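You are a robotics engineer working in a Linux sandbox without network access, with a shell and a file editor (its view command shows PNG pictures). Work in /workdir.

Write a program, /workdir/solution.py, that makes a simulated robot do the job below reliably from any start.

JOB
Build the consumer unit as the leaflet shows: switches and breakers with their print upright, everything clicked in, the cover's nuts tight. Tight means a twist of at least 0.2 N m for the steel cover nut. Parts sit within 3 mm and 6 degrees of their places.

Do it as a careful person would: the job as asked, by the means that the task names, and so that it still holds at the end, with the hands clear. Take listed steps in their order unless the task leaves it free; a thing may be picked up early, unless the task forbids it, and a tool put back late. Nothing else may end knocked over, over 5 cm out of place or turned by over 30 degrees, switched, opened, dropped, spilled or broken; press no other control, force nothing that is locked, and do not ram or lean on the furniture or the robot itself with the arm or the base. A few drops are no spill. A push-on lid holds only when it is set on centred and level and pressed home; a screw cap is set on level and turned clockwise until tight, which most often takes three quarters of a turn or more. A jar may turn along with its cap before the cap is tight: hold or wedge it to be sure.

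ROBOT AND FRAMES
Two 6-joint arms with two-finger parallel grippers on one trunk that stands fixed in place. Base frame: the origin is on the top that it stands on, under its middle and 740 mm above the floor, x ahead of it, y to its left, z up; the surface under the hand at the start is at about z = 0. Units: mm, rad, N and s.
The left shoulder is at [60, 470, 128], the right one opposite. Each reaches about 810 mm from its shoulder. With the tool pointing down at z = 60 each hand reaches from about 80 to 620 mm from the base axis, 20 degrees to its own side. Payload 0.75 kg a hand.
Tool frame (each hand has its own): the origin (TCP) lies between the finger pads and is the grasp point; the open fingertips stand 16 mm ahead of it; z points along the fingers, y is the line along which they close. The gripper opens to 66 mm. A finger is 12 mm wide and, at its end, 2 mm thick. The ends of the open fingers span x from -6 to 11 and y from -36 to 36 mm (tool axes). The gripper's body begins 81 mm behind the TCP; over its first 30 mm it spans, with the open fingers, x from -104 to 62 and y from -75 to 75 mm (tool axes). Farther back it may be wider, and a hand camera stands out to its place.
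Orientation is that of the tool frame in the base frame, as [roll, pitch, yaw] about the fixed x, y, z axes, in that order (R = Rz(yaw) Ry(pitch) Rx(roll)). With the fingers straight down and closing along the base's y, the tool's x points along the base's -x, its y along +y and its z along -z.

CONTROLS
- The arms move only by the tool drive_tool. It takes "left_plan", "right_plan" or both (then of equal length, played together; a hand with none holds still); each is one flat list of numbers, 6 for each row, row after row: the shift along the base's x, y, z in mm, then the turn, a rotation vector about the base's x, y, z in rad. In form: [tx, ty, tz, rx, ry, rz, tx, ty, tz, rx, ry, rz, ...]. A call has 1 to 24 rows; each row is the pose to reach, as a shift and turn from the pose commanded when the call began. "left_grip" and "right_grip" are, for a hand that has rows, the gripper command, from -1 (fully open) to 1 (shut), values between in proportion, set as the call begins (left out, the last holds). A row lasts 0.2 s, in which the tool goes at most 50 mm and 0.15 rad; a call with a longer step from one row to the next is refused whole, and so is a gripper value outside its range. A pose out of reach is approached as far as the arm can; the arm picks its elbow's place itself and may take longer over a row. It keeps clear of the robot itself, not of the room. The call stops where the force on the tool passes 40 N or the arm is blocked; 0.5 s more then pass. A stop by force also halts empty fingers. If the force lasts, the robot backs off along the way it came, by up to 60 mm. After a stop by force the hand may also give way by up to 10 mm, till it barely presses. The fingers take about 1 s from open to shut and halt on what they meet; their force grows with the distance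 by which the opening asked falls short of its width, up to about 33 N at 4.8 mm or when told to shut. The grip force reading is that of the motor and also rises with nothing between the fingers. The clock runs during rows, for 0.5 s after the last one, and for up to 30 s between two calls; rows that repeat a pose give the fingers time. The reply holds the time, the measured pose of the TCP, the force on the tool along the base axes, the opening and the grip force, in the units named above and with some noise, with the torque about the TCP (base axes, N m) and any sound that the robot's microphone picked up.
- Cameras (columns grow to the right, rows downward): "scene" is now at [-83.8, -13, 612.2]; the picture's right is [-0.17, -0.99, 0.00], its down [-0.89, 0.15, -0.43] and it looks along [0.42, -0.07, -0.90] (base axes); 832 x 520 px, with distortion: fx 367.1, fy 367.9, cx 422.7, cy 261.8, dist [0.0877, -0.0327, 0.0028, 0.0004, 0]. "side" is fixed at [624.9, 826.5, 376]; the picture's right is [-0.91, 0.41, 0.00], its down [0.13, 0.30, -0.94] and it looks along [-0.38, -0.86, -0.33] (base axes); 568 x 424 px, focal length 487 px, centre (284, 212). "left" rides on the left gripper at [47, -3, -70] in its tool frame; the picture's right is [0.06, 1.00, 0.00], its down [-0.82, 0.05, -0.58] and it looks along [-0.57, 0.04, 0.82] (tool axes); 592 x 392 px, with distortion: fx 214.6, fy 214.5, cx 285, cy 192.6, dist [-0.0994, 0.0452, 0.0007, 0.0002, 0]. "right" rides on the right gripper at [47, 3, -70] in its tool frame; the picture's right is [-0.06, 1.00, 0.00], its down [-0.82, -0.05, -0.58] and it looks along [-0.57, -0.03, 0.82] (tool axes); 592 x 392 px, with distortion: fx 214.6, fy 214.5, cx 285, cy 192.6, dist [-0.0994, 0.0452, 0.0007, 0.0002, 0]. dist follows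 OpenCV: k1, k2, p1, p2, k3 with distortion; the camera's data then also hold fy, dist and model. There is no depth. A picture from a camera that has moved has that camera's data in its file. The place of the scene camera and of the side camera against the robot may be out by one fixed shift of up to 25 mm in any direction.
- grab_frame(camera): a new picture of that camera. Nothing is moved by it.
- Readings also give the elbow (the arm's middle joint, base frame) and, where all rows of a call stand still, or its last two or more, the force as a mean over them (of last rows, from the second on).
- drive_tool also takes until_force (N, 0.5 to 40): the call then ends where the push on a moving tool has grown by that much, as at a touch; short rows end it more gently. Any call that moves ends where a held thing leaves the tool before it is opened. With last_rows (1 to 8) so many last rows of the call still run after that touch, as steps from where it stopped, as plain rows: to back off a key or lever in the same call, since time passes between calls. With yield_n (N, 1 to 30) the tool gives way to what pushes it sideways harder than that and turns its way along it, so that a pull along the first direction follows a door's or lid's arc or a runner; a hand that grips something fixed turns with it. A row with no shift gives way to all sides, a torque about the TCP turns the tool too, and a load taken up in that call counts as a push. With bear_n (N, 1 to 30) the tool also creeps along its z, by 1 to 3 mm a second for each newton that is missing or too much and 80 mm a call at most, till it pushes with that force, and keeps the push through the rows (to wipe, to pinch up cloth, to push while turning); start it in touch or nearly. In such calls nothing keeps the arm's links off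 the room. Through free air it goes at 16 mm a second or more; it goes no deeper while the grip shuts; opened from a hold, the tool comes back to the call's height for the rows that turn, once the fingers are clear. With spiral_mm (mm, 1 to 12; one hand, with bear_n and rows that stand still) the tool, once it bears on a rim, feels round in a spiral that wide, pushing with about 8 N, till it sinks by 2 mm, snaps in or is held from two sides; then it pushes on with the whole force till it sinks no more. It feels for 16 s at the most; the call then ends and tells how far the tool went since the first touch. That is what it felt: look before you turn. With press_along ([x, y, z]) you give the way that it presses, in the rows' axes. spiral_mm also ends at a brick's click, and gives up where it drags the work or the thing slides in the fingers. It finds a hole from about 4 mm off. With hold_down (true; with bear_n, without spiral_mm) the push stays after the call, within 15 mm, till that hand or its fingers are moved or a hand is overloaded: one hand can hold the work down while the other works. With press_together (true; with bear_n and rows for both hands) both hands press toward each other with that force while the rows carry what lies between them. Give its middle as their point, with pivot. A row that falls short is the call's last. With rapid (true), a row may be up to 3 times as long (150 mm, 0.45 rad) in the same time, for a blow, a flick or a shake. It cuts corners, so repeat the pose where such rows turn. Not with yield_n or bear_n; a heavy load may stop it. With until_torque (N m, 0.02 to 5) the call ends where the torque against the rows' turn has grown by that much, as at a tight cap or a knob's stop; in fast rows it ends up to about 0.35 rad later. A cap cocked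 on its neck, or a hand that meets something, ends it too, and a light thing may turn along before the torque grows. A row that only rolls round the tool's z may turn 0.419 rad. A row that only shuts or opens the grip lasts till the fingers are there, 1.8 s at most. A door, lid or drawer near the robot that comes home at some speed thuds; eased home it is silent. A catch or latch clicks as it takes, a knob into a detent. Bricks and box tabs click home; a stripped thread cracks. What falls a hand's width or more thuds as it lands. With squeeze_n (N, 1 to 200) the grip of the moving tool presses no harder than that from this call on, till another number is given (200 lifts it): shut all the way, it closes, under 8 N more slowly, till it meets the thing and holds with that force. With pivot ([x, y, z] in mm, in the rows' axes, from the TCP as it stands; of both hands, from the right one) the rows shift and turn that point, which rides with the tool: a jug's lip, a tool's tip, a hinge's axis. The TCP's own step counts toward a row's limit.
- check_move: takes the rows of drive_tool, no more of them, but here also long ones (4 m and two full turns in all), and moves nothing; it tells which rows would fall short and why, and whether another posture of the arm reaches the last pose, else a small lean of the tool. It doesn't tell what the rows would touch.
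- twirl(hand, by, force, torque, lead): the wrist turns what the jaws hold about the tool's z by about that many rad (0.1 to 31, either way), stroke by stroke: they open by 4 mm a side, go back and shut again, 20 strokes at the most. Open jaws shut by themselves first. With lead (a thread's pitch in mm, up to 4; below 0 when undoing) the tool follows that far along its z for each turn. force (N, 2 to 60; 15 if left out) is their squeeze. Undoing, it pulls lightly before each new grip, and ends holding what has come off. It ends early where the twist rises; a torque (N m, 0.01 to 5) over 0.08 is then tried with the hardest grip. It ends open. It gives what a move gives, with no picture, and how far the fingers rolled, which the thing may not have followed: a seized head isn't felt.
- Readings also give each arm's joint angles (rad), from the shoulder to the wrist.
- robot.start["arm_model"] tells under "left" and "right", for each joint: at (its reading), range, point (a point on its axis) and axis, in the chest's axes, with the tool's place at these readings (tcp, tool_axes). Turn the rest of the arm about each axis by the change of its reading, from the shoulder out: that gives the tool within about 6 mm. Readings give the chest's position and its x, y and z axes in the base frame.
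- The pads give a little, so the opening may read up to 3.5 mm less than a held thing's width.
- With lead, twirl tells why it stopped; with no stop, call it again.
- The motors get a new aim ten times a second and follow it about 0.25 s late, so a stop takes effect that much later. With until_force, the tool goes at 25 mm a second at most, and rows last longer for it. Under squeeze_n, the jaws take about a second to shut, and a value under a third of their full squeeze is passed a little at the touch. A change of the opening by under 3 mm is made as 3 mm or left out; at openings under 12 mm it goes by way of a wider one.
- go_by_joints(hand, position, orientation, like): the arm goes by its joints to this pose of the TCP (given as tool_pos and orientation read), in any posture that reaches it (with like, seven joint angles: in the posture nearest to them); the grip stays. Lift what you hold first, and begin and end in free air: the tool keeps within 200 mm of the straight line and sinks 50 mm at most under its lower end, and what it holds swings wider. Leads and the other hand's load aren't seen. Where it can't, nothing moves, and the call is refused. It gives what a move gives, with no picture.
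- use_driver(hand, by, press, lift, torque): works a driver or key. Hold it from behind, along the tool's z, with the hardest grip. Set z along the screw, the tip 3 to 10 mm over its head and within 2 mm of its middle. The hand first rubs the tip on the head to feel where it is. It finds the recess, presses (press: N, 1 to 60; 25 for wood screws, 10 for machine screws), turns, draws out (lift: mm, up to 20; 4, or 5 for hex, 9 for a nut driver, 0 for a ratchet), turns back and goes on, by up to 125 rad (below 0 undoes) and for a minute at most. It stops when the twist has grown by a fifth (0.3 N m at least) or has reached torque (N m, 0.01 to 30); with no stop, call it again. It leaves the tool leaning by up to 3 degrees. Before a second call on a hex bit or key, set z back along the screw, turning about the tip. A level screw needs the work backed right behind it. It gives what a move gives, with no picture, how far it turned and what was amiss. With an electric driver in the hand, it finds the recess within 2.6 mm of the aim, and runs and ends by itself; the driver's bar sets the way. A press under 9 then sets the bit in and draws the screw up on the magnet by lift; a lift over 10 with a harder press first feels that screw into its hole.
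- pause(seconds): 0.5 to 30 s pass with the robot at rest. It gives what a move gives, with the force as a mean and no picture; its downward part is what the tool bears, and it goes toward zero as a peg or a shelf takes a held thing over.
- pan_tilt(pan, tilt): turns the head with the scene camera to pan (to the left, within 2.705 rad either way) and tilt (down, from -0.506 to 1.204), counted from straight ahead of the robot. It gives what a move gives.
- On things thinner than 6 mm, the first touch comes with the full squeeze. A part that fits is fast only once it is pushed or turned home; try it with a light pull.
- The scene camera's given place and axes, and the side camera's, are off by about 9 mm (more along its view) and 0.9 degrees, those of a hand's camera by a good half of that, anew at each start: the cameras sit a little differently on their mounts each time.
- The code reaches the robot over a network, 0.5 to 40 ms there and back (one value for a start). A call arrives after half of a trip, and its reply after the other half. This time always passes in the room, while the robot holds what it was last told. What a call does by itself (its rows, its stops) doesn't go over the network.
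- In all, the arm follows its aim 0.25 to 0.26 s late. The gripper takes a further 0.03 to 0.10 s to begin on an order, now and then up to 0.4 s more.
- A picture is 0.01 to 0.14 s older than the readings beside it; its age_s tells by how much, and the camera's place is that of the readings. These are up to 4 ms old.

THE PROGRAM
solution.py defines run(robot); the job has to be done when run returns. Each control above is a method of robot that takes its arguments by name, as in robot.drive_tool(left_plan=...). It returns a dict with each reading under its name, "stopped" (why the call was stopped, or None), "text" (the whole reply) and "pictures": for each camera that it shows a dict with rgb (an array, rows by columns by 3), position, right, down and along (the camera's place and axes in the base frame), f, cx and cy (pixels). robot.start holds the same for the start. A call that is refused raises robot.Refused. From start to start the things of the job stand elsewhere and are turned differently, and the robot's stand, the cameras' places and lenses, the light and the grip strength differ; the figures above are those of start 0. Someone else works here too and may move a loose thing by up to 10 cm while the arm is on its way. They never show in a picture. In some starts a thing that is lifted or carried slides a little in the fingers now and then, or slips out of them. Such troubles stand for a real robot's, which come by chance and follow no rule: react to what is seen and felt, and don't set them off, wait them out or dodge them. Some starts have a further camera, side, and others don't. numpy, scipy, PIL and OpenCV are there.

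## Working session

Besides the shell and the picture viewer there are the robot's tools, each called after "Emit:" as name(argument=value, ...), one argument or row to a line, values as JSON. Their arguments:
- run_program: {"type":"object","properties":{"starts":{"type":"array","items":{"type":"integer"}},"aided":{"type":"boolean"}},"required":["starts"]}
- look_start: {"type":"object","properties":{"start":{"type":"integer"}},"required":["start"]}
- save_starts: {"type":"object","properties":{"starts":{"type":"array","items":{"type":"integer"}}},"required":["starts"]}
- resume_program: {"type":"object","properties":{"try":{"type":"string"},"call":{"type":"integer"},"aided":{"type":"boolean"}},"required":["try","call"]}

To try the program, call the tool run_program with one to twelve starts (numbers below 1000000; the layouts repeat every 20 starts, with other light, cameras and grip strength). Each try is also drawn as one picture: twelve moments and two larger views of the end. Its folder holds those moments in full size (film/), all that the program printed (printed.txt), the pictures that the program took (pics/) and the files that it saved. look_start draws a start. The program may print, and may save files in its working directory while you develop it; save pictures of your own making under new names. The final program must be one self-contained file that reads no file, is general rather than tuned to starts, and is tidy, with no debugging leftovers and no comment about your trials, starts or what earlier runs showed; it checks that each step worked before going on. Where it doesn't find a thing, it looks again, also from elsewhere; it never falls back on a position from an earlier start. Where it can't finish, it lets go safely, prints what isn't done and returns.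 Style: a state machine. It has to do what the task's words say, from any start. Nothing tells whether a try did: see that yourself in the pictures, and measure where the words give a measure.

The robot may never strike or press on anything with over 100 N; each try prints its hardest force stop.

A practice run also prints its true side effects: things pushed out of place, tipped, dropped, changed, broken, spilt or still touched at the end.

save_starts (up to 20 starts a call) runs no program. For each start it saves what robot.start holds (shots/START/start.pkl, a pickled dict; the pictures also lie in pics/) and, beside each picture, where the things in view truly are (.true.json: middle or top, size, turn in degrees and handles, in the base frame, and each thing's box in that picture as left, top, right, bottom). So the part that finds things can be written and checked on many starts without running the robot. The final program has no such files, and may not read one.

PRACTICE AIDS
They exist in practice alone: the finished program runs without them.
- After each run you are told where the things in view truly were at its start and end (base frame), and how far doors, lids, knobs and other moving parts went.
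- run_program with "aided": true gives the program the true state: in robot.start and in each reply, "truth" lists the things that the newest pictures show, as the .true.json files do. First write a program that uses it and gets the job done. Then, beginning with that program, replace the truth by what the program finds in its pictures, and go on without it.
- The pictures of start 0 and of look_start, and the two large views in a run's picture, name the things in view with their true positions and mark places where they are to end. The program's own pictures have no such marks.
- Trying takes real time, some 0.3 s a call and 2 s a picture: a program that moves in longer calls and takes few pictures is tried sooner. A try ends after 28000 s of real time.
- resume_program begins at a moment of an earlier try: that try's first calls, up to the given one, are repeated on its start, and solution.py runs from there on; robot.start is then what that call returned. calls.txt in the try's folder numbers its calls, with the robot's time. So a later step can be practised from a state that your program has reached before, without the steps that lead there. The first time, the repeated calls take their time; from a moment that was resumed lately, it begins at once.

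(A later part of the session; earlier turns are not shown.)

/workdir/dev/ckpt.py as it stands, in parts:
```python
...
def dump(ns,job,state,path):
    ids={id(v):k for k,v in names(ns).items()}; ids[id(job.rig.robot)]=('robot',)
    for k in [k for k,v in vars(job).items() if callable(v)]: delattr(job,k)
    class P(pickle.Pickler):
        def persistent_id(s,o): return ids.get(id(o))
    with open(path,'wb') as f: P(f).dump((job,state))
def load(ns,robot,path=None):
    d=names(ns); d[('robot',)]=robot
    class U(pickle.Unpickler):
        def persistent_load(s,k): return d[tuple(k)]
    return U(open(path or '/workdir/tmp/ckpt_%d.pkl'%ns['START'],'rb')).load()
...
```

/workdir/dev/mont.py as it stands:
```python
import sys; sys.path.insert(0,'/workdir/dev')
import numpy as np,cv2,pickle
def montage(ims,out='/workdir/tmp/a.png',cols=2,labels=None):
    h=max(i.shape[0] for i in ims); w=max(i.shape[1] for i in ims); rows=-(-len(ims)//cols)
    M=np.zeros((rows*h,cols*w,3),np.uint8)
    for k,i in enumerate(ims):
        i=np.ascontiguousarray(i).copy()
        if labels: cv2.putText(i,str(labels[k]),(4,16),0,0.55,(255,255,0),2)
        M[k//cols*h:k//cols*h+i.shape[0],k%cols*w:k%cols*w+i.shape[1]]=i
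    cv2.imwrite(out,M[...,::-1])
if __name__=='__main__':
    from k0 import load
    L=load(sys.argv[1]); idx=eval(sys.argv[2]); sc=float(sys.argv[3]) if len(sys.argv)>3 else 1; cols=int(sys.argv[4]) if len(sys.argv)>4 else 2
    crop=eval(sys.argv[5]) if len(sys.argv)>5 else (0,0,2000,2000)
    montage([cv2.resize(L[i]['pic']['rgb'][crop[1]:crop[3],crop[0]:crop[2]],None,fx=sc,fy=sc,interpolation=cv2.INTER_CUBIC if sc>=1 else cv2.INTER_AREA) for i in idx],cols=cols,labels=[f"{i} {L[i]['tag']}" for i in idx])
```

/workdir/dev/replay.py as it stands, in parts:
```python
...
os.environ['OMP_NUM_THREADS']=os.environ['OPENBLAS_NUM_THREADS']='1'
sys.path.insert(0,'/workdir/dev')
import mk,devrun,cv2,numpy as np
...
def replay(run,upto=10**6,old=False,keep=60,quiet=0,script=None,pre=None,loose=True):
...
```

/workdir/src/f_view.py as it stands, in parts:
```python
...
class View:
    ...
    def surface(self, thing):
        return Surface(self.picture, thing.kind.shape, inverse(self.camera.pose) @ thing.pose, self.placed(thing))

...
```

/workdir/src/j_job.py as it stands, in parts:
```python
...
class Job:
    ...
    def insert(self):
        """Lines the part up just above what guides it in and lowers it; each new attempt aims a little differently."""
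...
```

```bash
cd /workdir; cat src/d_vision.py
```

```text
# ---------------------------------------------------------------- fitting models to pictures

def camera_pose(shot):
    axes = np.column_stack([shot['right'], shot['down'], shot['along']])
    return pose(Rotation.from_matrix(axes).as_matrix(), shot['position'])


class Picture:
    """A picture freed of its lens distortion and colour cast."""

    lens_maps = {}

    def __init__(self, shot, gains=(1, 1, 1)):
        self.height, self.width = shot['rgb'].shape[:2]
        self.f, self.centre = float(shot['f']), np.float32([shot['cx'], shot['cy']])
        lens = (self.f, shot.get('fy', self.f), *self.centre, *shot.get('dist', [0] * 5))
        if lens not in self.lens_maps:
            f, fy, cx, cy = lens[:4]
            u, v = cv2.initUndistortRectifyMap(
                np.array([[f, 0, cx], [0, fy, cy], [0, 0, 1]]), np.array(lens[4:], float), None,
                np.array([[f, 0, cx], [0, f, cy], [0, 0, 1]]), (self.width, self.height), cv2.CV_32FC1)
            valid = (u > 2) & (v > 2) & (u < self.width - 3) & (v < self.height - 3)
            self.lens_maps[lens] = u, v, np.pad(valid[3:-3, 3:-3], 3)
        u, v, self.valid = self.lens_maps[lens]
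        flat = cv2.remap(shot['rgb'].astype(np.float32), u, v, cv2.INTER_CUBIC, borderMode=cv2.BORDER_REPLICATE)
        self.rgb = np.maximum(cv2.GaussianBlur(flat, (0, 0), 0.6), 0) * np.float32(gains)
        self.maps = {}

    def covered(self, solids, margin):
        """The pixels that convex solids, given by their corners in the camera's frame, cover."""
        mask = np.zeros(self.valid.shape, np.uint8)
        for corners in solids:
            ahead, behind = corners[corners[:, 2] >= 5], corners[corners[:, 2] < 5]
            if len(ahead):
                cuts = ahead[:, None] + (behind - ahead[:, None]) * (5 - ahead[:, None, 2:]) / (behind - ahead[:, None])[..., 2:]
                pixels = np.round(self.project(np.vstack([ahead, *cuts])) * 4).astype(np.int32)
                cv2.fillConvexPoly(mask, cv2.convexHull(pixels), 1, cv2.LINE_8, 2)
        return cv2.dilate(mask, np.ones((2 * margin + 1,) * 2, np.uint8)).astype(bool)

    def blank_out(self, mask):
        self.valid = self.valid & ~mask

    def index(self, u, v):
        """Where pixels lie in the flattened picture; those outside it fall on its border."""
        return np.clip(v + 0.5, 0, self.height - 1).astype(np.int32) * self.width \
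            + np.clip(u + 0.5, 0, self.width - 1).astype(np.int32)

    def usable(self, pixels):
        return self.valid.take(self.index(pixels[..., 0], pixels[..., 1]))

    def suits(self, materials):
        """How well each pixel suits each material: a row a material, filled for those named."""
        if 'tint' not in self.maps:
            self.maps['tint'] = tints(self.rgb.reshape(-1, 3))
            self.maps['suits'] = np.zeros((len(LOOKS) + 1, self.width * self.height), np.float16)
        for material in set(np.unique(materials)) - {NOTHING} - set(self.maps):
            self.maps['suits'][material], self.maps[material] = likeness(self.maps['tint'], material), True
        return self.maps['suits']

    def evidence(self, material):
        """How much each pixel speaks for a material."""
        if ('evidence', material) not in self.maps:
            self.maps['evidence', material] = evidence(tints(self.rgb.reshape(-1, 3)), material).astype(np.float16)
        return self.maps['evidence', material]

    def edges(self, scale):
        """Edge strength by doubled direction, smeared over about that many pixels."""
        if 'tensor' not in self.maps:
            du, dv = (cv2.Sobel(self.rgb, -1, *d, scale=1 / 8) for d in ((1, 0), (0, 1)))
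            uu, vv, uv = (du * du).sum(2), (dv * dv).sum(2), (du * dv).sum(2)
            self.maps['tensor'] = np.dstack([uu - vv, 2 * uv]) / (uu + vv + 9 ** 2)[..., None]
        if ('edges', scale) not in self.maps:
            smeared = cv2.GaussianBlur(self.maps['tensor'] * self.valid[..., None], (0, 0), scale * 0.7)
            smeared *= 1 + 0.4 * scale
            self.maps['edges', scale] = (smeared / np.maximum(1, norm(smeared, axis=2))[..., None]).reshape(-1, 2).T.copy()
        return self.maps['edges', scale]

    def pixel(self, x, y, z):
        scale = self.f / np.maximum(z, 1e-3)
        return x * scale + self.centre[0], y * scale + self.centre[1]

    def project(self, points):
        return np.stack(self.pixel(*np.moveaxis(points, -1, 0)), -1)

    def rays(self, pixels):
        flat = (np.asarray(pixels, float) - self.centre) / self.f
        return unit(np.concatenate([flat, np.ones_like(flat[..., :1])], -1))

    def shows(self, points):
        return (points[..., 2] > 15) & self.usable(self.project(points))

    def colours(self, pixels):
        pixels = np.asarray(pixels, np.float32)
        if not len(pixels):
            return np.zeros((*pixels.shape[:-1], 3))
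        grid = pixels.reshape(len(pixels), -1, 2)
        found = cv2.remap(self.rgb, grid, None, cv2.INTER_LINEAR, borderMode=cv2.BORDER_REPLICATE)
        return found.reshape(*pixels.shape[:-1], 3)


def tints(rgb):
    logs = np.log(rgb + 15)
    return logs[..., 0] - logs[..., 1], logs[..., 2] - logs[..., 1], np.maximum(
        np.maximum(rgb[..., 0], rgb[..., 1]), rgb[..., 2])


def likeness(tint, material):
    """How well colours suit a material, from 0 to 1."""
    red, blue, bright = tint
    want_red, want_blue, stray, dimmest, brightest, _ = np.moveaxis(LOOKS[material], -1, 0)
    off = ((red - want_red) ** 2 + (blue - want_blue) ** 2) / (2.2 * stray) ** 2
    off = off + (np.maximum(np.maximum(dimmest - bright, bright - brightest), 0) / 20) ** 2
    return 1 / (1 + off ** 2)


def allowance(tint, material):
    """Like likeness, but it allows for glare and shade, which fade a colour, and for light thrown back by the ground."""
    red, blue, bright = tint
    want_red, want_blue, stray, dimmest, brightest, _ = np.moveaxis(LOOKS[material], -1, 0)
    faintest = np.clip(np.minimum((245 - bright) / 90, bright / 80), 0, 1)
    strength = np.clip((red * want_red + blue * want_blue) / (want_red ** 2 + want_blue ** 2 + 1e-6), faintest, 1)
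    off = ((red - strength * want_red) ** 2 + (blue - strength * want_blue) ** 2) / (2.2 * stray + 0.1) ** 2
    off = off + (np.maximum(np.maximum(0.5 * dimmest - bright, bright - 1.4 * brightest), 0) / 20) ** 2
    return np.maximum(likeness(tint, material), 0.65 / (1 + off ** 2))


def evidence(tint, material):
    """How much colours speak for a material and against the bare ground; below zero if they don't."""
    own, bare = likeness(tint, material), np.maximum(likeness(tint, MATERIAL['mat']), likeness(tint, MATERIAL['wood']))
    return LOOKS[material, 5] * own * (1 - bare) - (1 - own) * (0.7 + bare)


class Outline:
    """The points of a shape's edges that a camera should see, and what lies on either side."""

    def __init__(self, picture, shape, T, others, spacing=3.0, most=450):
        eye = -T[:3, :3].T @ T[:3, 3]
        sight = eye - shape.edge
        left, right = (shape.left * sight).sum(1) > 0, (shape.right * sight).sum(1) > 0
        which = np.flatnonzero((left != right) | (left & shape.sharp))
        points = apply(T, shape.edge[which])
        step = picture.project(points + shape.run[which] @ T[:3, :3].T) - picture.project(points)
        share = norm(step, axis=1) * picture.shows(points) / spacing
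        chance = np.zeros(len(sight))
        chance[which] = np.minimum(1, share * min(1, 2.5 * most / (np.minimum(share, 1).sum() + 1)))
        keep = shape.edge_lot[which] < chance[which]
        which, points = which[keep], points[keep]
        normal = unit(step[keep])[:, ::-1] * (1, -1)
        placed = [(shape, T), *others]
        keep = cast(placed, unit(points))[0] > norm(points, axis=1) - 0.4
        which, points, normal = which[keep], points[keep], normal[keep]
        pixels = picture.project(points)
        depth, paint, facing = cast(placed, picture.rays(np.vstack([pixels + a * normal for a in (-0.7, 0.7, -2.3, 2.3)])))
        depth, facing = np.minimum(depth, 1e4).reshape(4, -1)[:2], facing.reshape(4, -1, 3)
        paint, farther = paint.reshape(2, 2, -1)
        distance = norm(points, axis=1)
        broken = (depth.max(0) > distance + 2 + 5 * distance / picture.f) | ((facing[0] * facing[1]).sum(1) < 0.85)
        keep = ((paint[0] != paint[1]) | broken | shape.drawn[which]) \
            & (depth.min(0) > distance - 2 - 5 * distance / picture.f)
        self.which, self.points = which[keep], shape.edge[which[keep]]
        self.pixels, self.normal, self.paint = pixels[keep], normal[keep], farther[:, keep]
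        self.length = norm(np.cross(shape.run[self.which], unit(sight[self.which])), axis=1) / chance[self.which]
        self.drawn = shape.drawn[self.which]
        self.weight = (np.where((paint[0] != paint[1]) | shape.drawn[which], 1.0, 0.3)
                       * np.where((paint == farther).all(0), 1.0, 0.35))[keep]

    def __len__(self):
        return len(self.points)

    def profile(self, picture, reach):
        """How much it looks like the expected edge at each whole step across it, and the gradient."""
        steps = np.arange(-reach - 3, reach + 4)
        across = self.pixels[:, None] + steps[:, None] * self.normal[:, None]
        aside = self.normal[:, None, ::-1] * (1, -1)
        colours = (picture.colours(across - aside) + picture.colours(across) + picture.colours(across + aside)) / 3
        gradient = norm(colours[:, 4:-2] - colours[:, 2:-4], axis=2) / 2
        darker = ((colours[:, 5:-1] + colours[:, 1:-5]) / 2 - colours[:, 3:-3]).mean(2)
        gradient[self.drawn] = np.maximum(darker[self.drawn], 0)
        tint = tints(colours)
        suits = []
        for side, part in ((0, np.s_[:, 1:-5]), (1, np.s_[:, 5:-1])):
            own, other, seen = self.paint[side][:, None], self.paint[1 - side][:, None], [t[part] for t in tint]
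            suits.append(0.2 + 0.8 * np.where(own == NOTHING, 1 - 0.6 * likeness(seen, other), allowance(seen, own)))
        return gradient ** 2 / (gradient ** 2 + 7 ** 2) * suits[0] * suits[1] * picture.usable(across[:, 3:-3]), gradient

    def candidates(self, picture, reach, count=3):
        """The likeliest places of each edge point across the edge, and their scores."""
        score, gradient = self.profile(picture, reach + 1)
        before, here, after = gradient[:, :-2], gradient[:, 1:-1], gradient[:, 2:]
        score = np.where((here >= before) & (here > after), score[:, 1:-1], 0)
        offset = np.arange(-reach, reach + 1) + np.clip(
            (after - before) / (2 * np.maximum(2 * here - before - after, 1e-3)), -0.5, 0.5)
        best = np.argsort(-score, axis=1)[:, :count]
        return np.take_along_axis(offset, best, 1), np.take_along_axis(score, best, 1)

    def slopes(self, picture, T):
        """The points' offsets across their edges at the pose T, and how these change as T is nudged."""
        arm = self.points @ T[:3, :3].T
        points = arm + T[:3, 3]
        flat = points[:, :2] / points[:, 2:]
        by_shift = np.column_stack([self.normal, -(self.normal * flat).sum(1)]) * (picture.f / points[:, 2:])
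        offset = ((flat * picture.f + picture.centre - self.pixels) * self.normal).sum(1)
        return offset, np.hstack([by_shift, np.cross(arm, by_shift)])


def search(picture, shape, guess, covariance, others, seed):
    """The pose, among those that the covariance allows, whose outline lies best on the picture's edges."""
    outline = Outline(picture, shape, guess, others, 4.0, 70)
    if len(outline) < 8:
        return guess
    slopes = outline.slopes(picture, guess)[1]
    doubt = math.sqrt(np.median(((slopes @ covariance) * slopes).sum(1)))
    if doubt < 1.2:
        return guess
    draw, root = np.random.default_rng(seed), np.linalg.cholesky(covariance)
    arm, (nu, nv) = outline.points @ guess[:3, :3].T, np.float32(outline.normal.T)
    by_step = np.concatenate([np.eye(3)[:, None] + 0 * arm, np.cross(np.eye(3)[:, None], arm)]).transpose(2, 0, 1)
    points, by_step = np.float32(arm + guess[:3, 3]).T[:, None], np.float32(root.T @ by_step)
    suits, paint = picture.suits(outline.paint), outline.paint
    layer = np.int32(np.where(paint == NOTHING, paint[::-1], paint) * suits.shape[1])
    floor, gain = np.float32(np.where(paint == NOTHING, 1, 0.3)), np.float32(np.where(paint == NOTHING, -0.42, 0.7))
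    worth = outline.weight * ~outline.drawn
    worth *= rarity(slopes, worth, np.linalg.inv(covariance))
    best, jitter = np.zeros((1, 6)), 1.2
    for scale in [s for s in (12, 8, 5, 3, 2) if s < doubt * 0.7] + [1.5, 1.5]:
        tries = np.vstack([best, np.repeat(best, 600 // len(best), 0) + draw.normal(size=(600, 6)) * jitter])
        u, v = picture.pixel(*(points + np.float32(tries) @ by_step))
        at, (along, aslant) = picture.index(u, v), picture.edges(scale)
        score = np.maximum(along.take(at) * (nu * nu - nv * nv) + aslant.take(at) * (2 * nu * nv), 0)
        for side, way in enumerate(SIDES):
            aside = way * (1 + 0.6 * scale)
            score *= floor[side] + gain[side] * suits.take(layer[side] + picture.index(u + aside * nu, v + aside * nv))
        score = np.where(picture.valid.take(at), score, 0.1) @ worth / worth.sum()
        best = tries[np.argsort(0.002 * (tries ** 2).sum(1) - score)[:30]]
        jitter = min(jitter * 0.55, 0.8 * scale / doubt)
    return nudged(guess, root @ best[0])


class Fit:
    """A shape's pose in a camera's frame, refined from a guess with the given covariance."""

    def __init__(self, picture, shape, guess, covariance, others=(), seed=0):
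        self.shape, self.pose = shape, search(picture, shape, guess, covariance, others, seed)
        self.prior, self.searched = np.linalg.inv(covariance), self.pose is not guess
        for reach in (9, 3):
            outline = self.outline = Outline(picture, shape, self.pose, others, most=450 if reach < 5 else 250)
            if len(outline) < 8:
                self.information, self.pull, self.hits = np.zeros((6, 6)), np.zeros(6), np.zeros(len(outline))
                self.match = self.support = 0.0
                return
            self.places, self.scores = outline.candidates(picture, reach)
            self.slopes, self.back = outline.slopes(picture, self.pose)[1], difference(guess, self.pose)
            self.trust = outline.weight * min(1.0, 60 / outline.weight.sum()) / 0.5 ** 2
            self.worth = outline.weight * rarity(self.slopes, self.trust, self.prior)
            step = self.settle(np.zeros(6), (3, 2, 1.4, 1) if reach > 4 else (1.6, 1.2, 0.9, 0.8))
            while reach > 4:
                best = max([step] + [self.settle(leap, (1.4, 1)) for leap in self.leaps(step)], key=self.merit)
                if self.merit(best) < self.merit(step) + 0.004:
                    break
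                step = best
            self.information, pull = self.equations(step, 0.8)
            self.pose, self.pull = nudged(self.pose, step), pull - self.information @ step
            self.hits = self.hitting(step)
            self.support, self.match = float(self.hits @ outline.weight), self.hits @ self.worth / self.worth.sum()

    def hitting(self, steps):
        miss = self.places - (steps @ self.slopes.T)[..., None]
        return np.minimum(1, (self.scores / (1 + miss ** 2 / 4) ** 2).max(-1) / 0.35)

    def merit(self, steps):
        off = steps - self.back
        return self.hitting(steps) @ self.worth / self.worth.sum() - 0.002 * ((off @ self.prior) * off).sum(-1)

    def equations(self, step, width):
        belief = self.scores * np.exp(-0.5 * ((self.places - (self.slopes @ step)[:, None]) / width) ** 2)
        weight = belief / (belief.sum(1, keepdims=True) + 0.08) * self.trust[:, None]
        return self.slopes.T @ (self.slopes * weight.sum(1)[:, None]), self.slopes.T @ (weight * self.places).sum(1)

    def settle(self, step, widths):
        for width in widths:
            information, pull = self.equations(step, width)
            step = np.linalg.solve(information + self.prior, pull + self.prior @ self.back)
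        return step

    def leaps(self, step):
        """The best few steps that put a stray point on an edge and disturb the others least."""
        miss = self.places - (self.slopes @ step)[:, None]
        point, place = np.nonzero((self.scores > 0.15) & (self.hitting(step) < 0.5)[:, None])
        ways = self.slopes[point] @ np.linalg.inv(self.equations(step, 1)[0] + self.prior)
        give = (ways * self.slopes[point]).sum(1)
        leaps = (step + ways * (miss[point, place] / give)[:, None])[np.argsort(miss[point, place] ** 2 / give)[:80]]
        return leaps[np.argsort(-self.merit(leaps))[:3]]


def rarity(slopes, weight, prior):
    """How much each edge point tells that the others don't, about 1 on average."""
    leverage = ((slopes @ np.linalg.inv(slopes.T @ (slopes * weight[:, None]) + prior)) * slopes).sum(1)
    return np.clip((leverage / leverage.mean()) ** 0.7, 0.4, 3)


class Surface:
    """Points of a shape's faces that a camera should see, each with the area that it stands for."""

    def __init__(self, picture, shape, T, others, lowest=-np.inf):
        facing = (shape.face_normal * unit(-T[:3, :3].T @ T[:3, 3] - shape.face)).sum(1)
        every = np.flatnonzero((facing > 0.1) & (shape.face[:, 2] > lowest))
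        which = every[:250]
        paint, points = shape.face_paint[which], apply(T, shape.face[which])
        area = facing[which] * shape.face_area * np.bincount(shape.face_paint[every])[paint] / np.bincount(paint)[paint]
        own = cast([(shape, T)], unit(points))[0] > norm(points, axis=1) - 0.4
        keep = own & picture.shows(points) & (cast(others, unit(points))[0] > norm(points, axis=1) - 0.4)
        self.paint, self.area = paint[keep], area[keep]
        self.share = self.area.sum() / (area[own].sum() + 1e-9)
        self.colours = picture.colours(picture.project(points))[keep]
        self.match = allowance(tints(self.colours), self.paint) @ self.area / (self.area.sum() + 1e-9)
        self.evidence = evidence(tints(self.colours), self.paint) @ self.area


def mottling(picture, shape, T):
    """The share of the changes in brightness within a shape's outline that its slopes and materials don't explain."""
    corners = picture.project(apply(T, shape.hull))
    low, high = np.clip([corners.min(0) - 1, corners.max(0) + 2], 0, (picture.width, picture.height)).astype(int)
    if (high - low).min() < 8:
        return 1.0
    pixels, window = np.mgrid[low[0]:high[0], low[1]:high[1]].T, np.s_[low[1]:high[1], low[0]:high[0]]
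    _, paint, normal = cast([(shape, T)], picture.rays(pixels.reshape(-1, 2)))
    terms = np.column_stack([paint[:, None] == np.unique(shape.paint), normal,
                             normal[:, [0, 0, 1, 0, 1]] * normal[:, [1, 2, 2, 0, 1]]])
    inside = (paint != NOTHING).reshape(pixels.shape[:2]) & picture.valid[window]
    inside = cv2.erode(inside.astype(np.uint8), np.ones((5, 5)), borderValue=0) > 0
    if inside.sum() < 30:
        return 1.0
    terms = cv2.GaussianBlur(terms.reshape(*inside.shape, -1), (0, 0), 0.9)[inside]
    brightness = picture.rgb[window].mean(2)[inside]
    return (brightness - terms @ np.linalg.lstsq(terms, brightness, rcond=1e-3)[0]).std() / (brightness.std() + 0.1) + 0.01


def find_fingers(picture, opening, guess):
    """The tool's pose in its own camera's frame, from where the fingers show."""
    first = Fit(picture, fingers(opening), guess, spread((5, 5, 9), 0.5))
    return Fit(picture, fingers(opening), pose(guess[:3, :3], first.pose[:3, 3]), spread(1, 0.5))
```

```bash
cd /workdir; export OMP_NUM_THREADS=1 OPENBLAS_NUM_THREADS=1; cat > tmp/n1.py <<'E'
import sys; sys.path.insert(0,'/workdir/dev')
from replay import *
import pickle
out=[]
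for run in sys.argv[1:]:
    ns=replay(run,old=True,keep=2000,quiet=10**6)
    S=[s for s in ns['SIGHTS'] if s.kind.name=='nut']
    for s in S:
        out.append(dict(run=run,n=s.n,rgb=s.picture.rgb.astype(np.uint8),valid=s.picture.valid,f=s.picture.f,centre=s.picture.centre,pose=s.fit.pose,match=s.fit.match,world=s.pose,c=s.surface.match))
    print(run,len(S))
pickle.dump(out,open('/workdir/tmp/nuts.pkl','wb'))
E
timeout 550 python3 tmp/n1.py 021_start34 021_start31 021_start32 021_start33; python3 - <<'E'
import pickle,numpy as np
D=pickle.load(open('/workdir/tmp/nuts.pkl','rb'))
for i,d in enumerate(D): print(i,d['run'][-2:],d['n'],'%.2f'%d['match'],'%.0f'%np.linalg.norm(d['pose'][:3,3]),'z%.0f'%d['world'][2,3],end=' | ')
E
```

```text
021_start34 84
021_start31 69
021_start32 55
021_start33 53
0 34 4 0.91 737 z18 | 1 34 4 1.00 703 z9 | 2 34 4 0.98 733 z9 | 3 34 54 0.82 157 z19 | 4 34 56 0.78 165 z10 | 5 34 56 0.78 165 z10 | 6 34 56 0.78 166 z9 | 7 34 58 0.98 179 z5 | 8 34 61 0.78 106 z11 | 9 34 61 0.78 106 z11 | 10 34 66 0.98 168 z5 | 11 34 66 0.98 169 z4 | 12 34 68 0.99 177 z8 | 13 34 71 0.77 107 z12 | 14 34 71 0.78 107 z11 | 15 34 77 0.98 168 z2 | 16 34 77 0.98 168 z2 | 17 34 79 0.99 172 z9 | 18 34 82 0.76 105 z11 | 19 34 82 0.75 106 z10 | 20 34 88 0.92 165 z4 | 21 34 88 0.96 166 z4 | 22 34 90 0.99 172 z9 | 23 34 93 0.80 103 z13 | 24 34 93 0.80 103 z13 | 25 34 95 0.79 100 z10 | 26 34 95 0.79 100 z10 | 27 34 99 0.94 96 z101 | 28 34 101 0.91 97 z99 | 29 34 107 0.94 177 z8 | 30 34 110 1.00 181 z5 | 31 34 113 0.03 110 z7 | 32 34 113 0.03 111 z7 | 33 34 117 0.01 676 z9 | 34 34 117 0.03 676 z9 | 35 34 117 0.01 676 z9 | 36 34 117 0.96 695 z9 | 37 34 120 0.97 168 z4 | 38 34 120 0.96 168 z4 | 39 34 123 0.99 175 z8 | 40 34 126 0.79 103 z12 | 41 34 126 0.80 103 z12 | 42 34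 128 0.83 99 z10 | 43 34 128 0.84 99 z10 | 44 34 136 0.99 695 z9 | 45 34 139 0.96 165 z5 | 46 34 139 0.96 165 z5 | 47 34 141 1.00 172 z8 | 48 34 144 0.80 105 z10 | 49 34 144 0.79 106 z10 | 50 34 146 0.78 99 z10 | 51 34 146 0.78 99 z10 | 52 34 150 0.96 96 z98 | 53 34 152 0.98 96 z98 | 54 34 158 0.99 176 z6 | 55 34 161 0.98 179 z7 | 56 34 164 0.76 104 z14 | 57 34 164 0.77 106 z12 | 58 34 170 0.90 166 z5 | 59 34 170 0.92 168 z3 | 60 34 173 0.98 178 z7 | 61 34 176 0.78 107 z13 | 62 34 176 0.77 107 z13 | 63 34 182 0.83 161 z11 | 64 34 182 0.83 161 z11 | 65 34 185 0.99 175 z10 | 66 34 188 0.79 106 z13 | 67 34 188 0.78 106 z13 | 68 34 190 0.78 103 z10 | 69 34 190 0.77 103 z10 | 70 34 194 0.96 110 z92 | 71 34 196 0.86 110 z113 | 72 34 198 0.89 109 z97 | 73 34 200 0.91 109 z100 | 74 34 205 0.92 108 z89 | 75 34 220 0.93 165 z77 | 76 34 220 0.93 165 z77 | 77 34 222 0.96 132 z77 | 78 34 225 0.97 106 z80 | 79 34 227 0.97 103 z79 | 80 34 232 0.96 102 z112 | 81 34 234 0.89 108 z90 | 82 34 236 0.91 103 z99 | 83 34 238 0.90 109 z95 | 84 31 4 1.00 702 z-3 | 85 31 4 0.93 726 z1 | 86 31 47 0.99 168 z6 | 87 31 47 0.99 168 z6 | 88 31 47 0.89 193 z2 | 89 31 49 0.93 184 z8 | 90 31 52 0.85 105 z11 | 91 31 56 0.86 101 z11 | 92 31 61 0.97 100 z96 | 93 31 63 1.00 100 z116 | 94 31 65 0.99 100 z100 | 95 31 71 0.77 100 z83 | 96 31 71 0.89 108 z78 | 97 31 77 0.88 113 z93 | 98 31 83 1.00 177 z9 | 99 31 85 1.00 178 z8 | 100 31 88 0.82 111 z7 | 101 31 88 0.83 112 z6 | 102 31 90 0.77 101 z10 | 103 31 90 0.77 101 z10 | 104 31 94 0.97 95 z100 | 105 31 99 0.92 743 z9 | 106 31 102 0.96 168 z5 | 107 31 102 0.96 168 z5 | 108 31 104 0.99 176 z7 | 109 31 107 0.85 106 z11 | 110 31 107 0.83 106 z11 | 111 31 109 0.84 102 z9 | 112 31 109 0.84 102 z9 | 113 31 113 0.95 97 z98 | 114 31 115 0.97 97 z115 | 115 31 117 0.96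 97 z100 | 116 31 119 0.96 97 z97 | 117 31 125 0.83 97 z83 | 118 31 125 0.73 99 z82 | 119 31 187 0.93 136 z76 | 120 31 192 0.93 165 z1 | 121 31 192 0.93 165 z1 | 122 31 194 1.00 187 z0 | 123 31 197 0.83 107 z3 | 124 31 197 0.85 107 z3 | 125 31 199 0.80 100 z3 | 126 31 199 0.80 100 z4 | 127 31 203 0.97 99 z98 | 128 31 206 0.85 99 z96 | 129 31 206 0.85 99 z96 | 130 31 212 0.96 185 z-3 | 131 31 215 0.97 167 z1 | 132 31 218 0.07 95 z-1 | 133 31 218 0.07 93 z2 | 134 31 220 0.16 640 z0 | 135 31 220 0.00 641 z0 | 136 31 220 0.16 640 z0 | 137 31 222 0.93 642 z-0 | 138 31 225 0.83 162 z-0 | 139 31 225 0.83 162 z-0 | 140 31 225 0.17 197 z0 | 141 31 225 0.17 199 z-1 | 142 31 225 0.17 197 z0 | 143 31 229 0.90 145 z2 | 144 31 232 0.84 91 z2 | 145 31 232 0.84 91 z2 | 146 31 234 0.80 89 z1 | 147 31 234 0.79 89 z1 | 148 31 239 0.87 86 z54 | 149 31 241 0.93 86 z115 | 150 31 243 0.91 86 z99 | 151 31 249 0.96 86 z98 | 152 31 255 0.93 87 z83 | 153 32 4 0.99 673 z8 | 154 32 4 0.97 791 z8 | 155 32 44 0.96 170 z6 | 156 32 44 0.96 170 z6 | 157 32 48 0.96 186 z4 | 158 32 50 0.82 194 z8 | 159 32 50 0.82 195 z7 | 160 32 53 0.89 103 z12 | 161 32 56 0.93 93 z10 | 162 32 60 0.96 90 z97 | 163 32 62 0.99 89 z96 | 164 32 68 0.75 183 z8 | 165 32 68 0.75 183 z8 | 166 32 71 0.75 157 z9 | 167 32 71 0.75 157 z9 | 168 32 74 0.96 171 z4 | 169 32 74 0.96 171 z4 | 170 32 76 0.99 192 z8 | 171 32 79 1.00 110 z13 | 172 32 81 1.00 101 z11 | 173 32 87 0.98 99 z100 | 174 32 90 0.86 100 z94 | 175 32 100 0.89 100 z100 | 176 32 111 0.97 707 z9 | 177 32 114 0.85 102 z82 | 178 32 114 0.84 102 z81 | 179 32 123 0.96 201 z-5 | 180 32 127 0.93 182 z-5 | 181 32 130 0.83 102 z2 | 182 32 130 0.83 102 z2 | 183 32 133 0.86 96 z1 | 184 32 137 0.96 94 z96 | 185 32 139 0.96 94 z114 | 186 32 141 0.89 94 z99 | 187 32 148 0.86 94 z83 | 188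 32 229 0.93 156 z78 | 189 32 229 0.93 156 z78 | 190 32 231 0.95 121 z79 | 191 32 234 0.96 103 z79 | 192 32 236 0.95 96 z80 | 193 32 244 1.00 133 z77 | 194 32 249 0.86 162 z6 | 195 32 249 0.86 162 z6 | 196 32 251 0.99 184 z7 | 197 32 254 1.00 105 z12 | 198 32 256 1.00 97 z10 | 199 32 260 0.93 91 z101 | 200 32 262 0.82 92 z96 | 201 32 262 0.83 92 z96 | 202 32 262 0.82 92 z96 | 203 32 262 0.87 92 z96 | 204 32 268 1.00 114 z9 | 205 32 272 0.94 175 z8 | 206 32 275 0.72 109 z10 | 207 32 275 0.72 109 z9 | 208 33 4 0.98 683 z-1 | 209 33 4 1.00 713 z0 | 210 33 44 0.90 168 z5 | 211 33 44 0.90 168 z5 | 212 33 47 0.84 195 z6 | 213 33 47 0.84 195 z5 | 214 33 50 0.97 113 z6 | 215 33 52 0.95 103 z7 | 216 33 56 0.98 100 z104 | 217 33 58 0.99 100 z95 | 218 33 65 0.88 195 z0 | 219 33 68 0.91 197 z-2 | 220 33 71 0.86 118 z3 | 221 33 74 0.87 114 z1 | 222 33 78 0.85 112 z95 | 223 33 78 0.86 112 z95 | 224 33 80 0.78 112 z115 | 225 33 80 0.78 112 z115 | 226 33 82 0.78 113 z101 | 227 33 82 0.79 113 z101 | 228 33 89 0.81 112 z97 | 229 33 89 0.81 112 z97 | 230 33 95 0.76 111 z84 | 231 33 95 0.78 111 z84 | 232 33 177 0.89 162 z78 | 233 33 177 0.89 162 z78 | 234 33 180 0.93 143 z76 | 235 33 183 0.93 117 z78 | 236 33 185 0.94 113 z79 | 237 33 189 0.87 111 z104 | 238 33 206 0.99 838 z22 | 239 33 209 0.46 172 z19 | 240 33 209 0.87 173 z21 | 241 33 213 0.49 166 z28 | 242 33 213 0.49 166 z28 | 243 33 216 0.84 167 z3 | 244 33 216 1.00 173 z-2 | 245 33 218 0.89 216 z1 | 246 33 220 0.94 199 z8 | 247 33 223 0.71 113 z8 | 248 33 223 0.80 115 z6 | 249 33 228 0.80 105 z7 | 250 33 228 0.74 105 z8 | 251 33 240 0.90 705 z7 | 252 33 240 0.90 838 z22 | 253 33 242 0.55 170 z20 | 254 33 242 0.85 174 z20 | 255 33 269 0.56 163 z24 | 256 33 269 0.56 163 z24 | 257 33 269 0.81 166 z23 | 258 33 271 0.66 197 z24 | 259 33 271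 0.64 198 z24 | 260 33 271 0.66 197 z24 | 
```

```bash
cd /workdir; export OMP_NUM_THREADS=1 OPENBLAS_NUM_THREADS=1; cat > tmp/n2.py <<'E'
import sys; sys.path.insert(0,'/workdir/dev')
import pickle,numpy as np,cv2
from mont import montage
D=pickle.load(open('/workdir/tmp/nuts.pkl','rb'))
def proj(d,P):
    p=P@d['pose'][:3,:3].T+d['pose'][:3,3]; return p[:,:2]/p[:,2:]*d['f']+d['centre']
def crop(d,over=True,size=260,half=26):
    c=proj(d,np.array([[0,0,5.5]]))[0]; r=half*d['f']/d['pose'][2,3]; s=size/(2*r)
    M=np.array([[s,0,size/2-s*c[0]],[0,s,size/2-s*c[1]]])
    im=cv2.warpAffine(d['rgb'],M,(size,size),flags=cv2.INTER_CUBIC)
    if over:
        a=np.linspace(0,2*np.pi,40)
        for r_,z in ((13.1,0),(13.1,11),(3.4,11)):
            for p in proj(d,np.c_[r_*np.cos(a),r_*np.sin(a),0*a+z]): cv2.circle(im,tuple(np.round(M@[*p,1]).astype(int)),1,(255,0,0),-1)
    return im
if __name__=='__main__':
    idx=eval(sys.argv[1]); ims=[];L=[]
    for i in idx:
        ims+=[crop(D[i],False),crop(D[i])]; L+=['%d'%i,'m%.2f'%D[i]['match']]
    montage(ims,cols=6,labels=L)
E
python3 tmp/n2.py "[7,8,18,25,27,31,70,74,78,102,132,171]"
```

```text
(no output)
```

View /workdir/tmp/a.png

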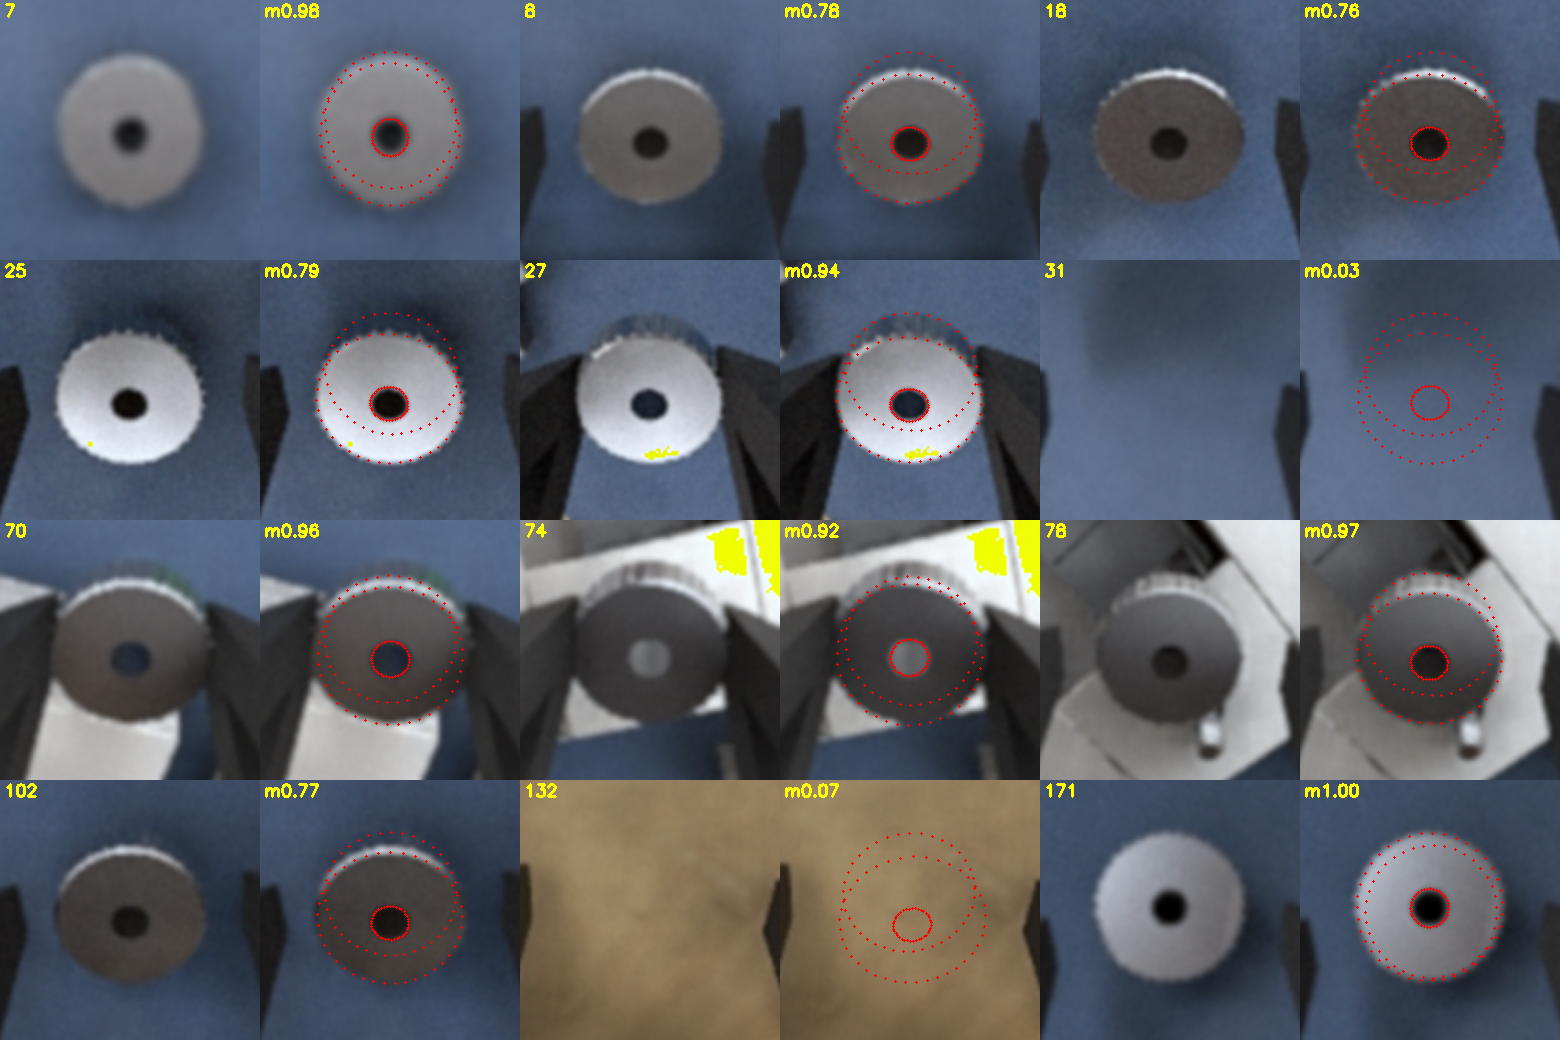

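```bash
cd /workdir; f(){ awk -v a=$2 -v b=$3 '/^== /{split($0,x,"#"); split(x[2],y," "); n=y[1]+0} n>=a&&n<=b' runs/$1/out.txt | grep -v '^== \(choose\|plan\|survey\)' | cut -c1-150; }; f 021_start31 47 190 | awk '!/roll/ || (++k%1==0)' | grep -v 'shut\|bear 0\|bear 4' | head -120
```

```text
   -> pick right grip z [ 0.0  0.0 -1.0] w 26.2 tilt 16 at [ 211.4 -270.5   31.8] tight 6.8 q [ 55.0 -15.0 149.0  -4.0  30.0  -4.0]
== pick  #47 t78 nut
   track #49 nut m0.93 c0.95 n37 [0.4 -0.1 -1.7|0.7 -2.1 -0.6] 
   track #52 nut m0.85 c0.92 n76 [0.6 -0.9 0.9|-3.1 -7.8 -1.8] 
   align [2.0 1.0 1.2|3.0 -8.0 -1.6] -> [0.4 1.0 1.2|0.8 -0.6 0.2] 2 nudges
   track #56 nut m0.86 c0.94 n81 [0.8 -0.0 1.0|0.0 -1.8 0.4] 
   align [0.6 0.1 -2.7|0.0 -1.9 0.2] -> [0.8 -0.2 -0.6|-0.0 -0.3 -0.3] 2 nudges
   track #61 nut m0.97 c0.94 n64 [0.1 -0.1 0.0|-1.6 -5.7 0.2] 
   -> seat right grip z [-0.1  0.0 -1.0] w 26.2 tilt 6 at [ 379.2 -171.4   97.4] tight 4.8 q [44.0 15.0 96.0 -1.0 63.0 -3.0]
== seat  #61 t97 nut
   track #63 nut m1.00 c0.97 n64 [-0.1 0.1 -0.3|-0.1 -0.2 0.1] 
   track #63 base m0.97 c0.96 n189 [-0.4 -0.1 1.1|0.0 -0.5 -0.3] err[ 2.6  0.7 -0.5] tilt 0/0
== insert  #64 t102 nut
   track #65 nut m0.99 c0.98 n63 [-0.0 0.0 -0.0|0.1 0.0 -0.3] 
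   track #65 base m0.96 c0.97 n156 [0.1 -0.2 0.3|0.1 -0.1 -0.1] err[ 2.6  0.5 -0.5] tilt 0/0
   align [-0.2 -1.1 3.3|0.2 -0.0 -0.2] -> [0.2 -0.4 0.3|0.3 -0.4 -0.8] 1 nudges
   lower [-1.9 -0.9 10.5|0.1 0.4 -0.1] read [0.2 0.6 3.6]
   track #71 nut m0.89 c0.99 n43 [-7.7 0.1 -4.7|-2.7 23.2 -4.2] 
   track #71 base m0.93 c0.95 n170 [0.1 0.1 -0.0|-0.0 0.1 -0.1] err[ 2.5  0.7 -0.5] tilt 0/0
   is_in False [8.6 -4.5 3.0|-9.5 -21.9 -0.0] 
== lift  #71 t110 nut
Setback: the nut does not go into its seat
== recover  #72 t112 nut
   track #75 base m0.96 c0.96 n198 [-0.2 0.1 0.2|-0.0 -0.0 -0.3] err[ 3.5  0.5 -0.4] tilt 0/0
   cpu 3.4
   -> set_down right grip z [ 0.3  0.1 -1.0] w 26.2 tilt 17 at [ 251.2 -283.3   38.1] tight 11.9 q [ 39.0   6.0 124.0   7.0  66.0  30.0]
== set_down  #75 t116 nut
   track #77 nut m0.88 c0.95 n54 [0.3 0.6 -2.9|1.8 -5.3 -0.5] 
   align [-2.1 -0.0 0.9|-0.1 0.2 -0.3] -> [-2.1 -0.0 0.9|-0.1 0.2 -0.3] 0 nudges
   lower [-1.6 0.1 0.8|-0.1 0.2 -0.3] read [0.9 0.5 2.4]
   track #83 nut m1.00 c0.95 n54 [7.9 0.8 -0.1|0.1 -0.1 -2.0] 
   -> pick right grip z [ 0.0  0.0 -1.0] w 26.2 tilt 0 at [ 246.6 -285.5   30.6] tight 5.6 q [ 45.0  -4.0 136.0   0.0  48.0  72.0]
== pick  #83 t133 nut
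   track #85 nut m1.00 c0.96 n54 [0.8 -0.8 -0.6|-0.1 -1.1 1.3] 
   track #88 nut m0.83 c0.96 n70 [2.2 -0.2 -1.2|-0.2 -0.8 -1.4] 
   align [1.0 0.8 -1.6|-0.4 0.9 -1.0] -> [1.0 0.8 -1.6|-0.4 0.9 -1.0] 0 nudges
   LOST  #90 nut m0.77 c0.93 n73 [0.0 0.0 0.0|0.0 0.0 0.0] 
   align [0.1 0.2 -3.3|-0.1 0.1 0.2] -> [0.2 0.7 -0.1|0.1 0.2 0.1] 1 nudges
   track #94 nut m0.97 c0.97 n70 [-1.5 -0.2 2.1|-0.4 3.7 -0.2] 
   -> seat right grip z [ 0.1  0.0 -1.0] w 26.2 tilt 4 at [ 382.2 -170.1   93.8] tight 1.9 q [44.0 19.0 91.0 -4.0 69.0 73.0]
== seat  #94 t147 nut
   !! #95 drive_tool stopped in row 7 (right hand): the held thing left the tool; the commanded pose is now the measured one ['heard: thud']
Setback: the right arm stopped: stopped in row 7 (right hand): the held thing left the tool; the commanded pose is now the measured one
== recover  #95 t150 nut
   track #99 base m0.96 c0.96 n201 [-0.0 0.2 0.2|-0.0 -0.0 -0.1] err[ 5.6  1.1 -0.4] tilt 0/0
   adopt #99 nut m0.92 c0.84 n22 [ 299.4 -241.2   14.5] 
   cpu 3.6
== inspect  #99 t154 nut
   adopt #102 nut m0.96 c0.93 n52 [ 296.4 -236.3   14.4] 
   track #102 base m0.92 c0.97 n161 [-0.6 0.5 1.3|-0.2 0.4 -0.3] err[ 5.2  0.9 -0.1] tilt 0/0
   track #102 blanking m0.97 c0.97 n92 [-0.3 1.3 -0.1|-0.2 -0.1 -0.2] err[ 4.5  0.8 -0.6] tilt 90/90
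   track #102 busbar m0.92 c0.91 n161 [0.2 0.7 0.5|0.0 -0.0 -0.1] err[4.6 1.6 0.0] tilt 0/0
   -> pick right grip z [ 0.0  0.0 -1.0] w 26.2 tilt 1 at [ 296.6 -237.2   30.2] tight 5.0 q [  44.0    7.0  122.0    0.0   50.0 -116.0]
== pick  #102 t162 nut
   track #104 nut m0.99 c0.80 n52 [4.0 1.1 -0.8|-0.3 -2.3 3.0] 
   track #107 nut m0.83 c0.77 n76 [1.7 0.8 1.7|0.1 1.0 -1.7] 
   align [1.6 -0.5 1.8|0.0 -0.9 -1.8] -> [1.6 -0.5 1.8|0.0 -0.9 -1.8] 0 nudges
   track #109 nut m0.84 c0.80 n80 [0.0 -0.1 0.3|0.1 0.3 -0.3] 
   align [0.6 0.5 -3.2|0.1 -0.2 -0.6] -> [-0.4 0.8 0.8|-0.3 -0.6 -0.0] 1 nudges
   track #113 nut m0.95 c0.75 n68 [-0.4 -0.3 0.9|-1.3 2.3 -0.8] 
   -> seat right grip z [ 0.1  0.0 -1.0] w 26.2 tilt 3 at [ 380.2 -170.0   95.7] tight 3.2 q [  42.0   21.0   87.0    3.0   74.0 -111.0]
== seat  #113 t179 nut
   track #115 nut m0.97 c0.87 n69 [0.1 0.1 0.0|0.5 -1.7 0.1] 
   track #115 base m0.82 c0.83 n207 [0.1 -3.6 -0.2|-1.1 0.1 -0.8] err[ 4.7  0.1 -0.2] tilt 0/0
== insert  #116 t184 nut
   track #117 nut m0.96 c0.86 n70 [-0.1 0.0 -0.2|0.0 2.4 -0.3] 
   track #117 base m0.91 c0.97 n194 [-0.1 -0.6 -0.4|-0.2 0.1 -0.2] err[ 4.7 -0.0 -0.2] tilt 0/0
   align [-0.5 0.8 3.3|0.2 2.4 -0.4] -> [0.5 0.6 -0.8|0.0 0.3 -1.8] 1 nudges
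   track #119 nut m0.96 c0.88 n71 [0.0 -0.0 -0.1|0.1 -0.3 -0.1] 
   track #119 base m0.85 c0.98 n188 [-0.1 0.5 0.3|0.1 0.0 0.4] err[ 4.7 -0.0 -0.2] tilt 0/0
   align [1.1 0.6 -1.1|0.1 0.1 -2.3] -> [-0.1 0.1 -0.7|-0.1 0.4 -2.3] 1 nudges
   lower [1.4 -1.2 10.2|-0.3 -0.1 -0.1] read [ 0.6  1.6 11.1]
   track #125 nut m0.73 c0.86 n44 [-0.2 -0.0 -0.1|-0.3 1.0 0.1] 
   track #125 base m0.95 c0.97 n146 [-0.4 -0.2 -0.0|-0.1 0.1 0.2] err[ 4.8 -0.1 -0.2] tilt 0/0
   is_in True [1.0 0.7 7.3|-1.0 -0.4 -0.0] 
== tighten  #125 t193 nut
   roll 2.78 -> 2.77 twist 0.11 pos [ 380.0 -171.5  103.8] f [ 0.3 -1.1  6.6] w 24.5
   roll 2.78 -> 2.77 twist 0.12 pos [ 379.9 -171.1  104.1] f [ 0.8 -0.3  4.2] w 24.8
   roll 2.78 -> 2.77 twist 0.12 pos [ 380.1 -170.9  103.8] f [-0.2 -0.9  3.5] w 24.5
   roll 2.78 -> 2.77 twist 0.14 pos [ 380.1 -170.8  103.5] f [ 0.7 -0.8  2.9] w 24.6
   roll 2.78 -> 2.77 twist 0.10 pos [ 380.6 -169.7  103.2] f [3.4 1.5 4.6] w 24.4
   roll 2.78 -> 2.77 twist 0.15 pos [ 380.6 -169.4  102.6] f [1.7 0.6 1.8] w 24.8
   roll 2.78 -> 2.77 twist 0.20 pos [ 380.5 -169.6  102.3] f [2.3 0.9 5.2] w 24.4
   !! #183 drive_tool stopped in row 3 (right hand): the torque grew by the amount asked; the commanded pose is now the measured one []
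   roll 2.78 -> -1.98 twist -0.32 pos [ 383.4 -171.7  102.3] f [1.1 1.6 0.0] w 24.4
   roll -1.91 -> -1.94 twist 0.49 pos [ 383.3 -171.8  102.3] f [-0.2 -1.8 -0.9] w 24.4
== release  #184 t283 nut
== check  #186 t286 nut
   track #187 base m0.86 c0.97 n154 [-0.1 -0.1 0.5|-0.1 -0.0 -0.2] err[ 4.7 -0.2 -0.2] tilt 0/0
   track #187 nut m0.93 c0.86 n43 [1.6 -1.6 0.1|-5.5 1.1 -0.8] 
   BUILT nut [1.9 1.1 0.2|-2.4 -5.1 -0.8] 
== inspect  #188 t286 nut
   adopt #192 nut m0.93 c0.76 n49 [ 197.9 -212.1    8.4] 
```

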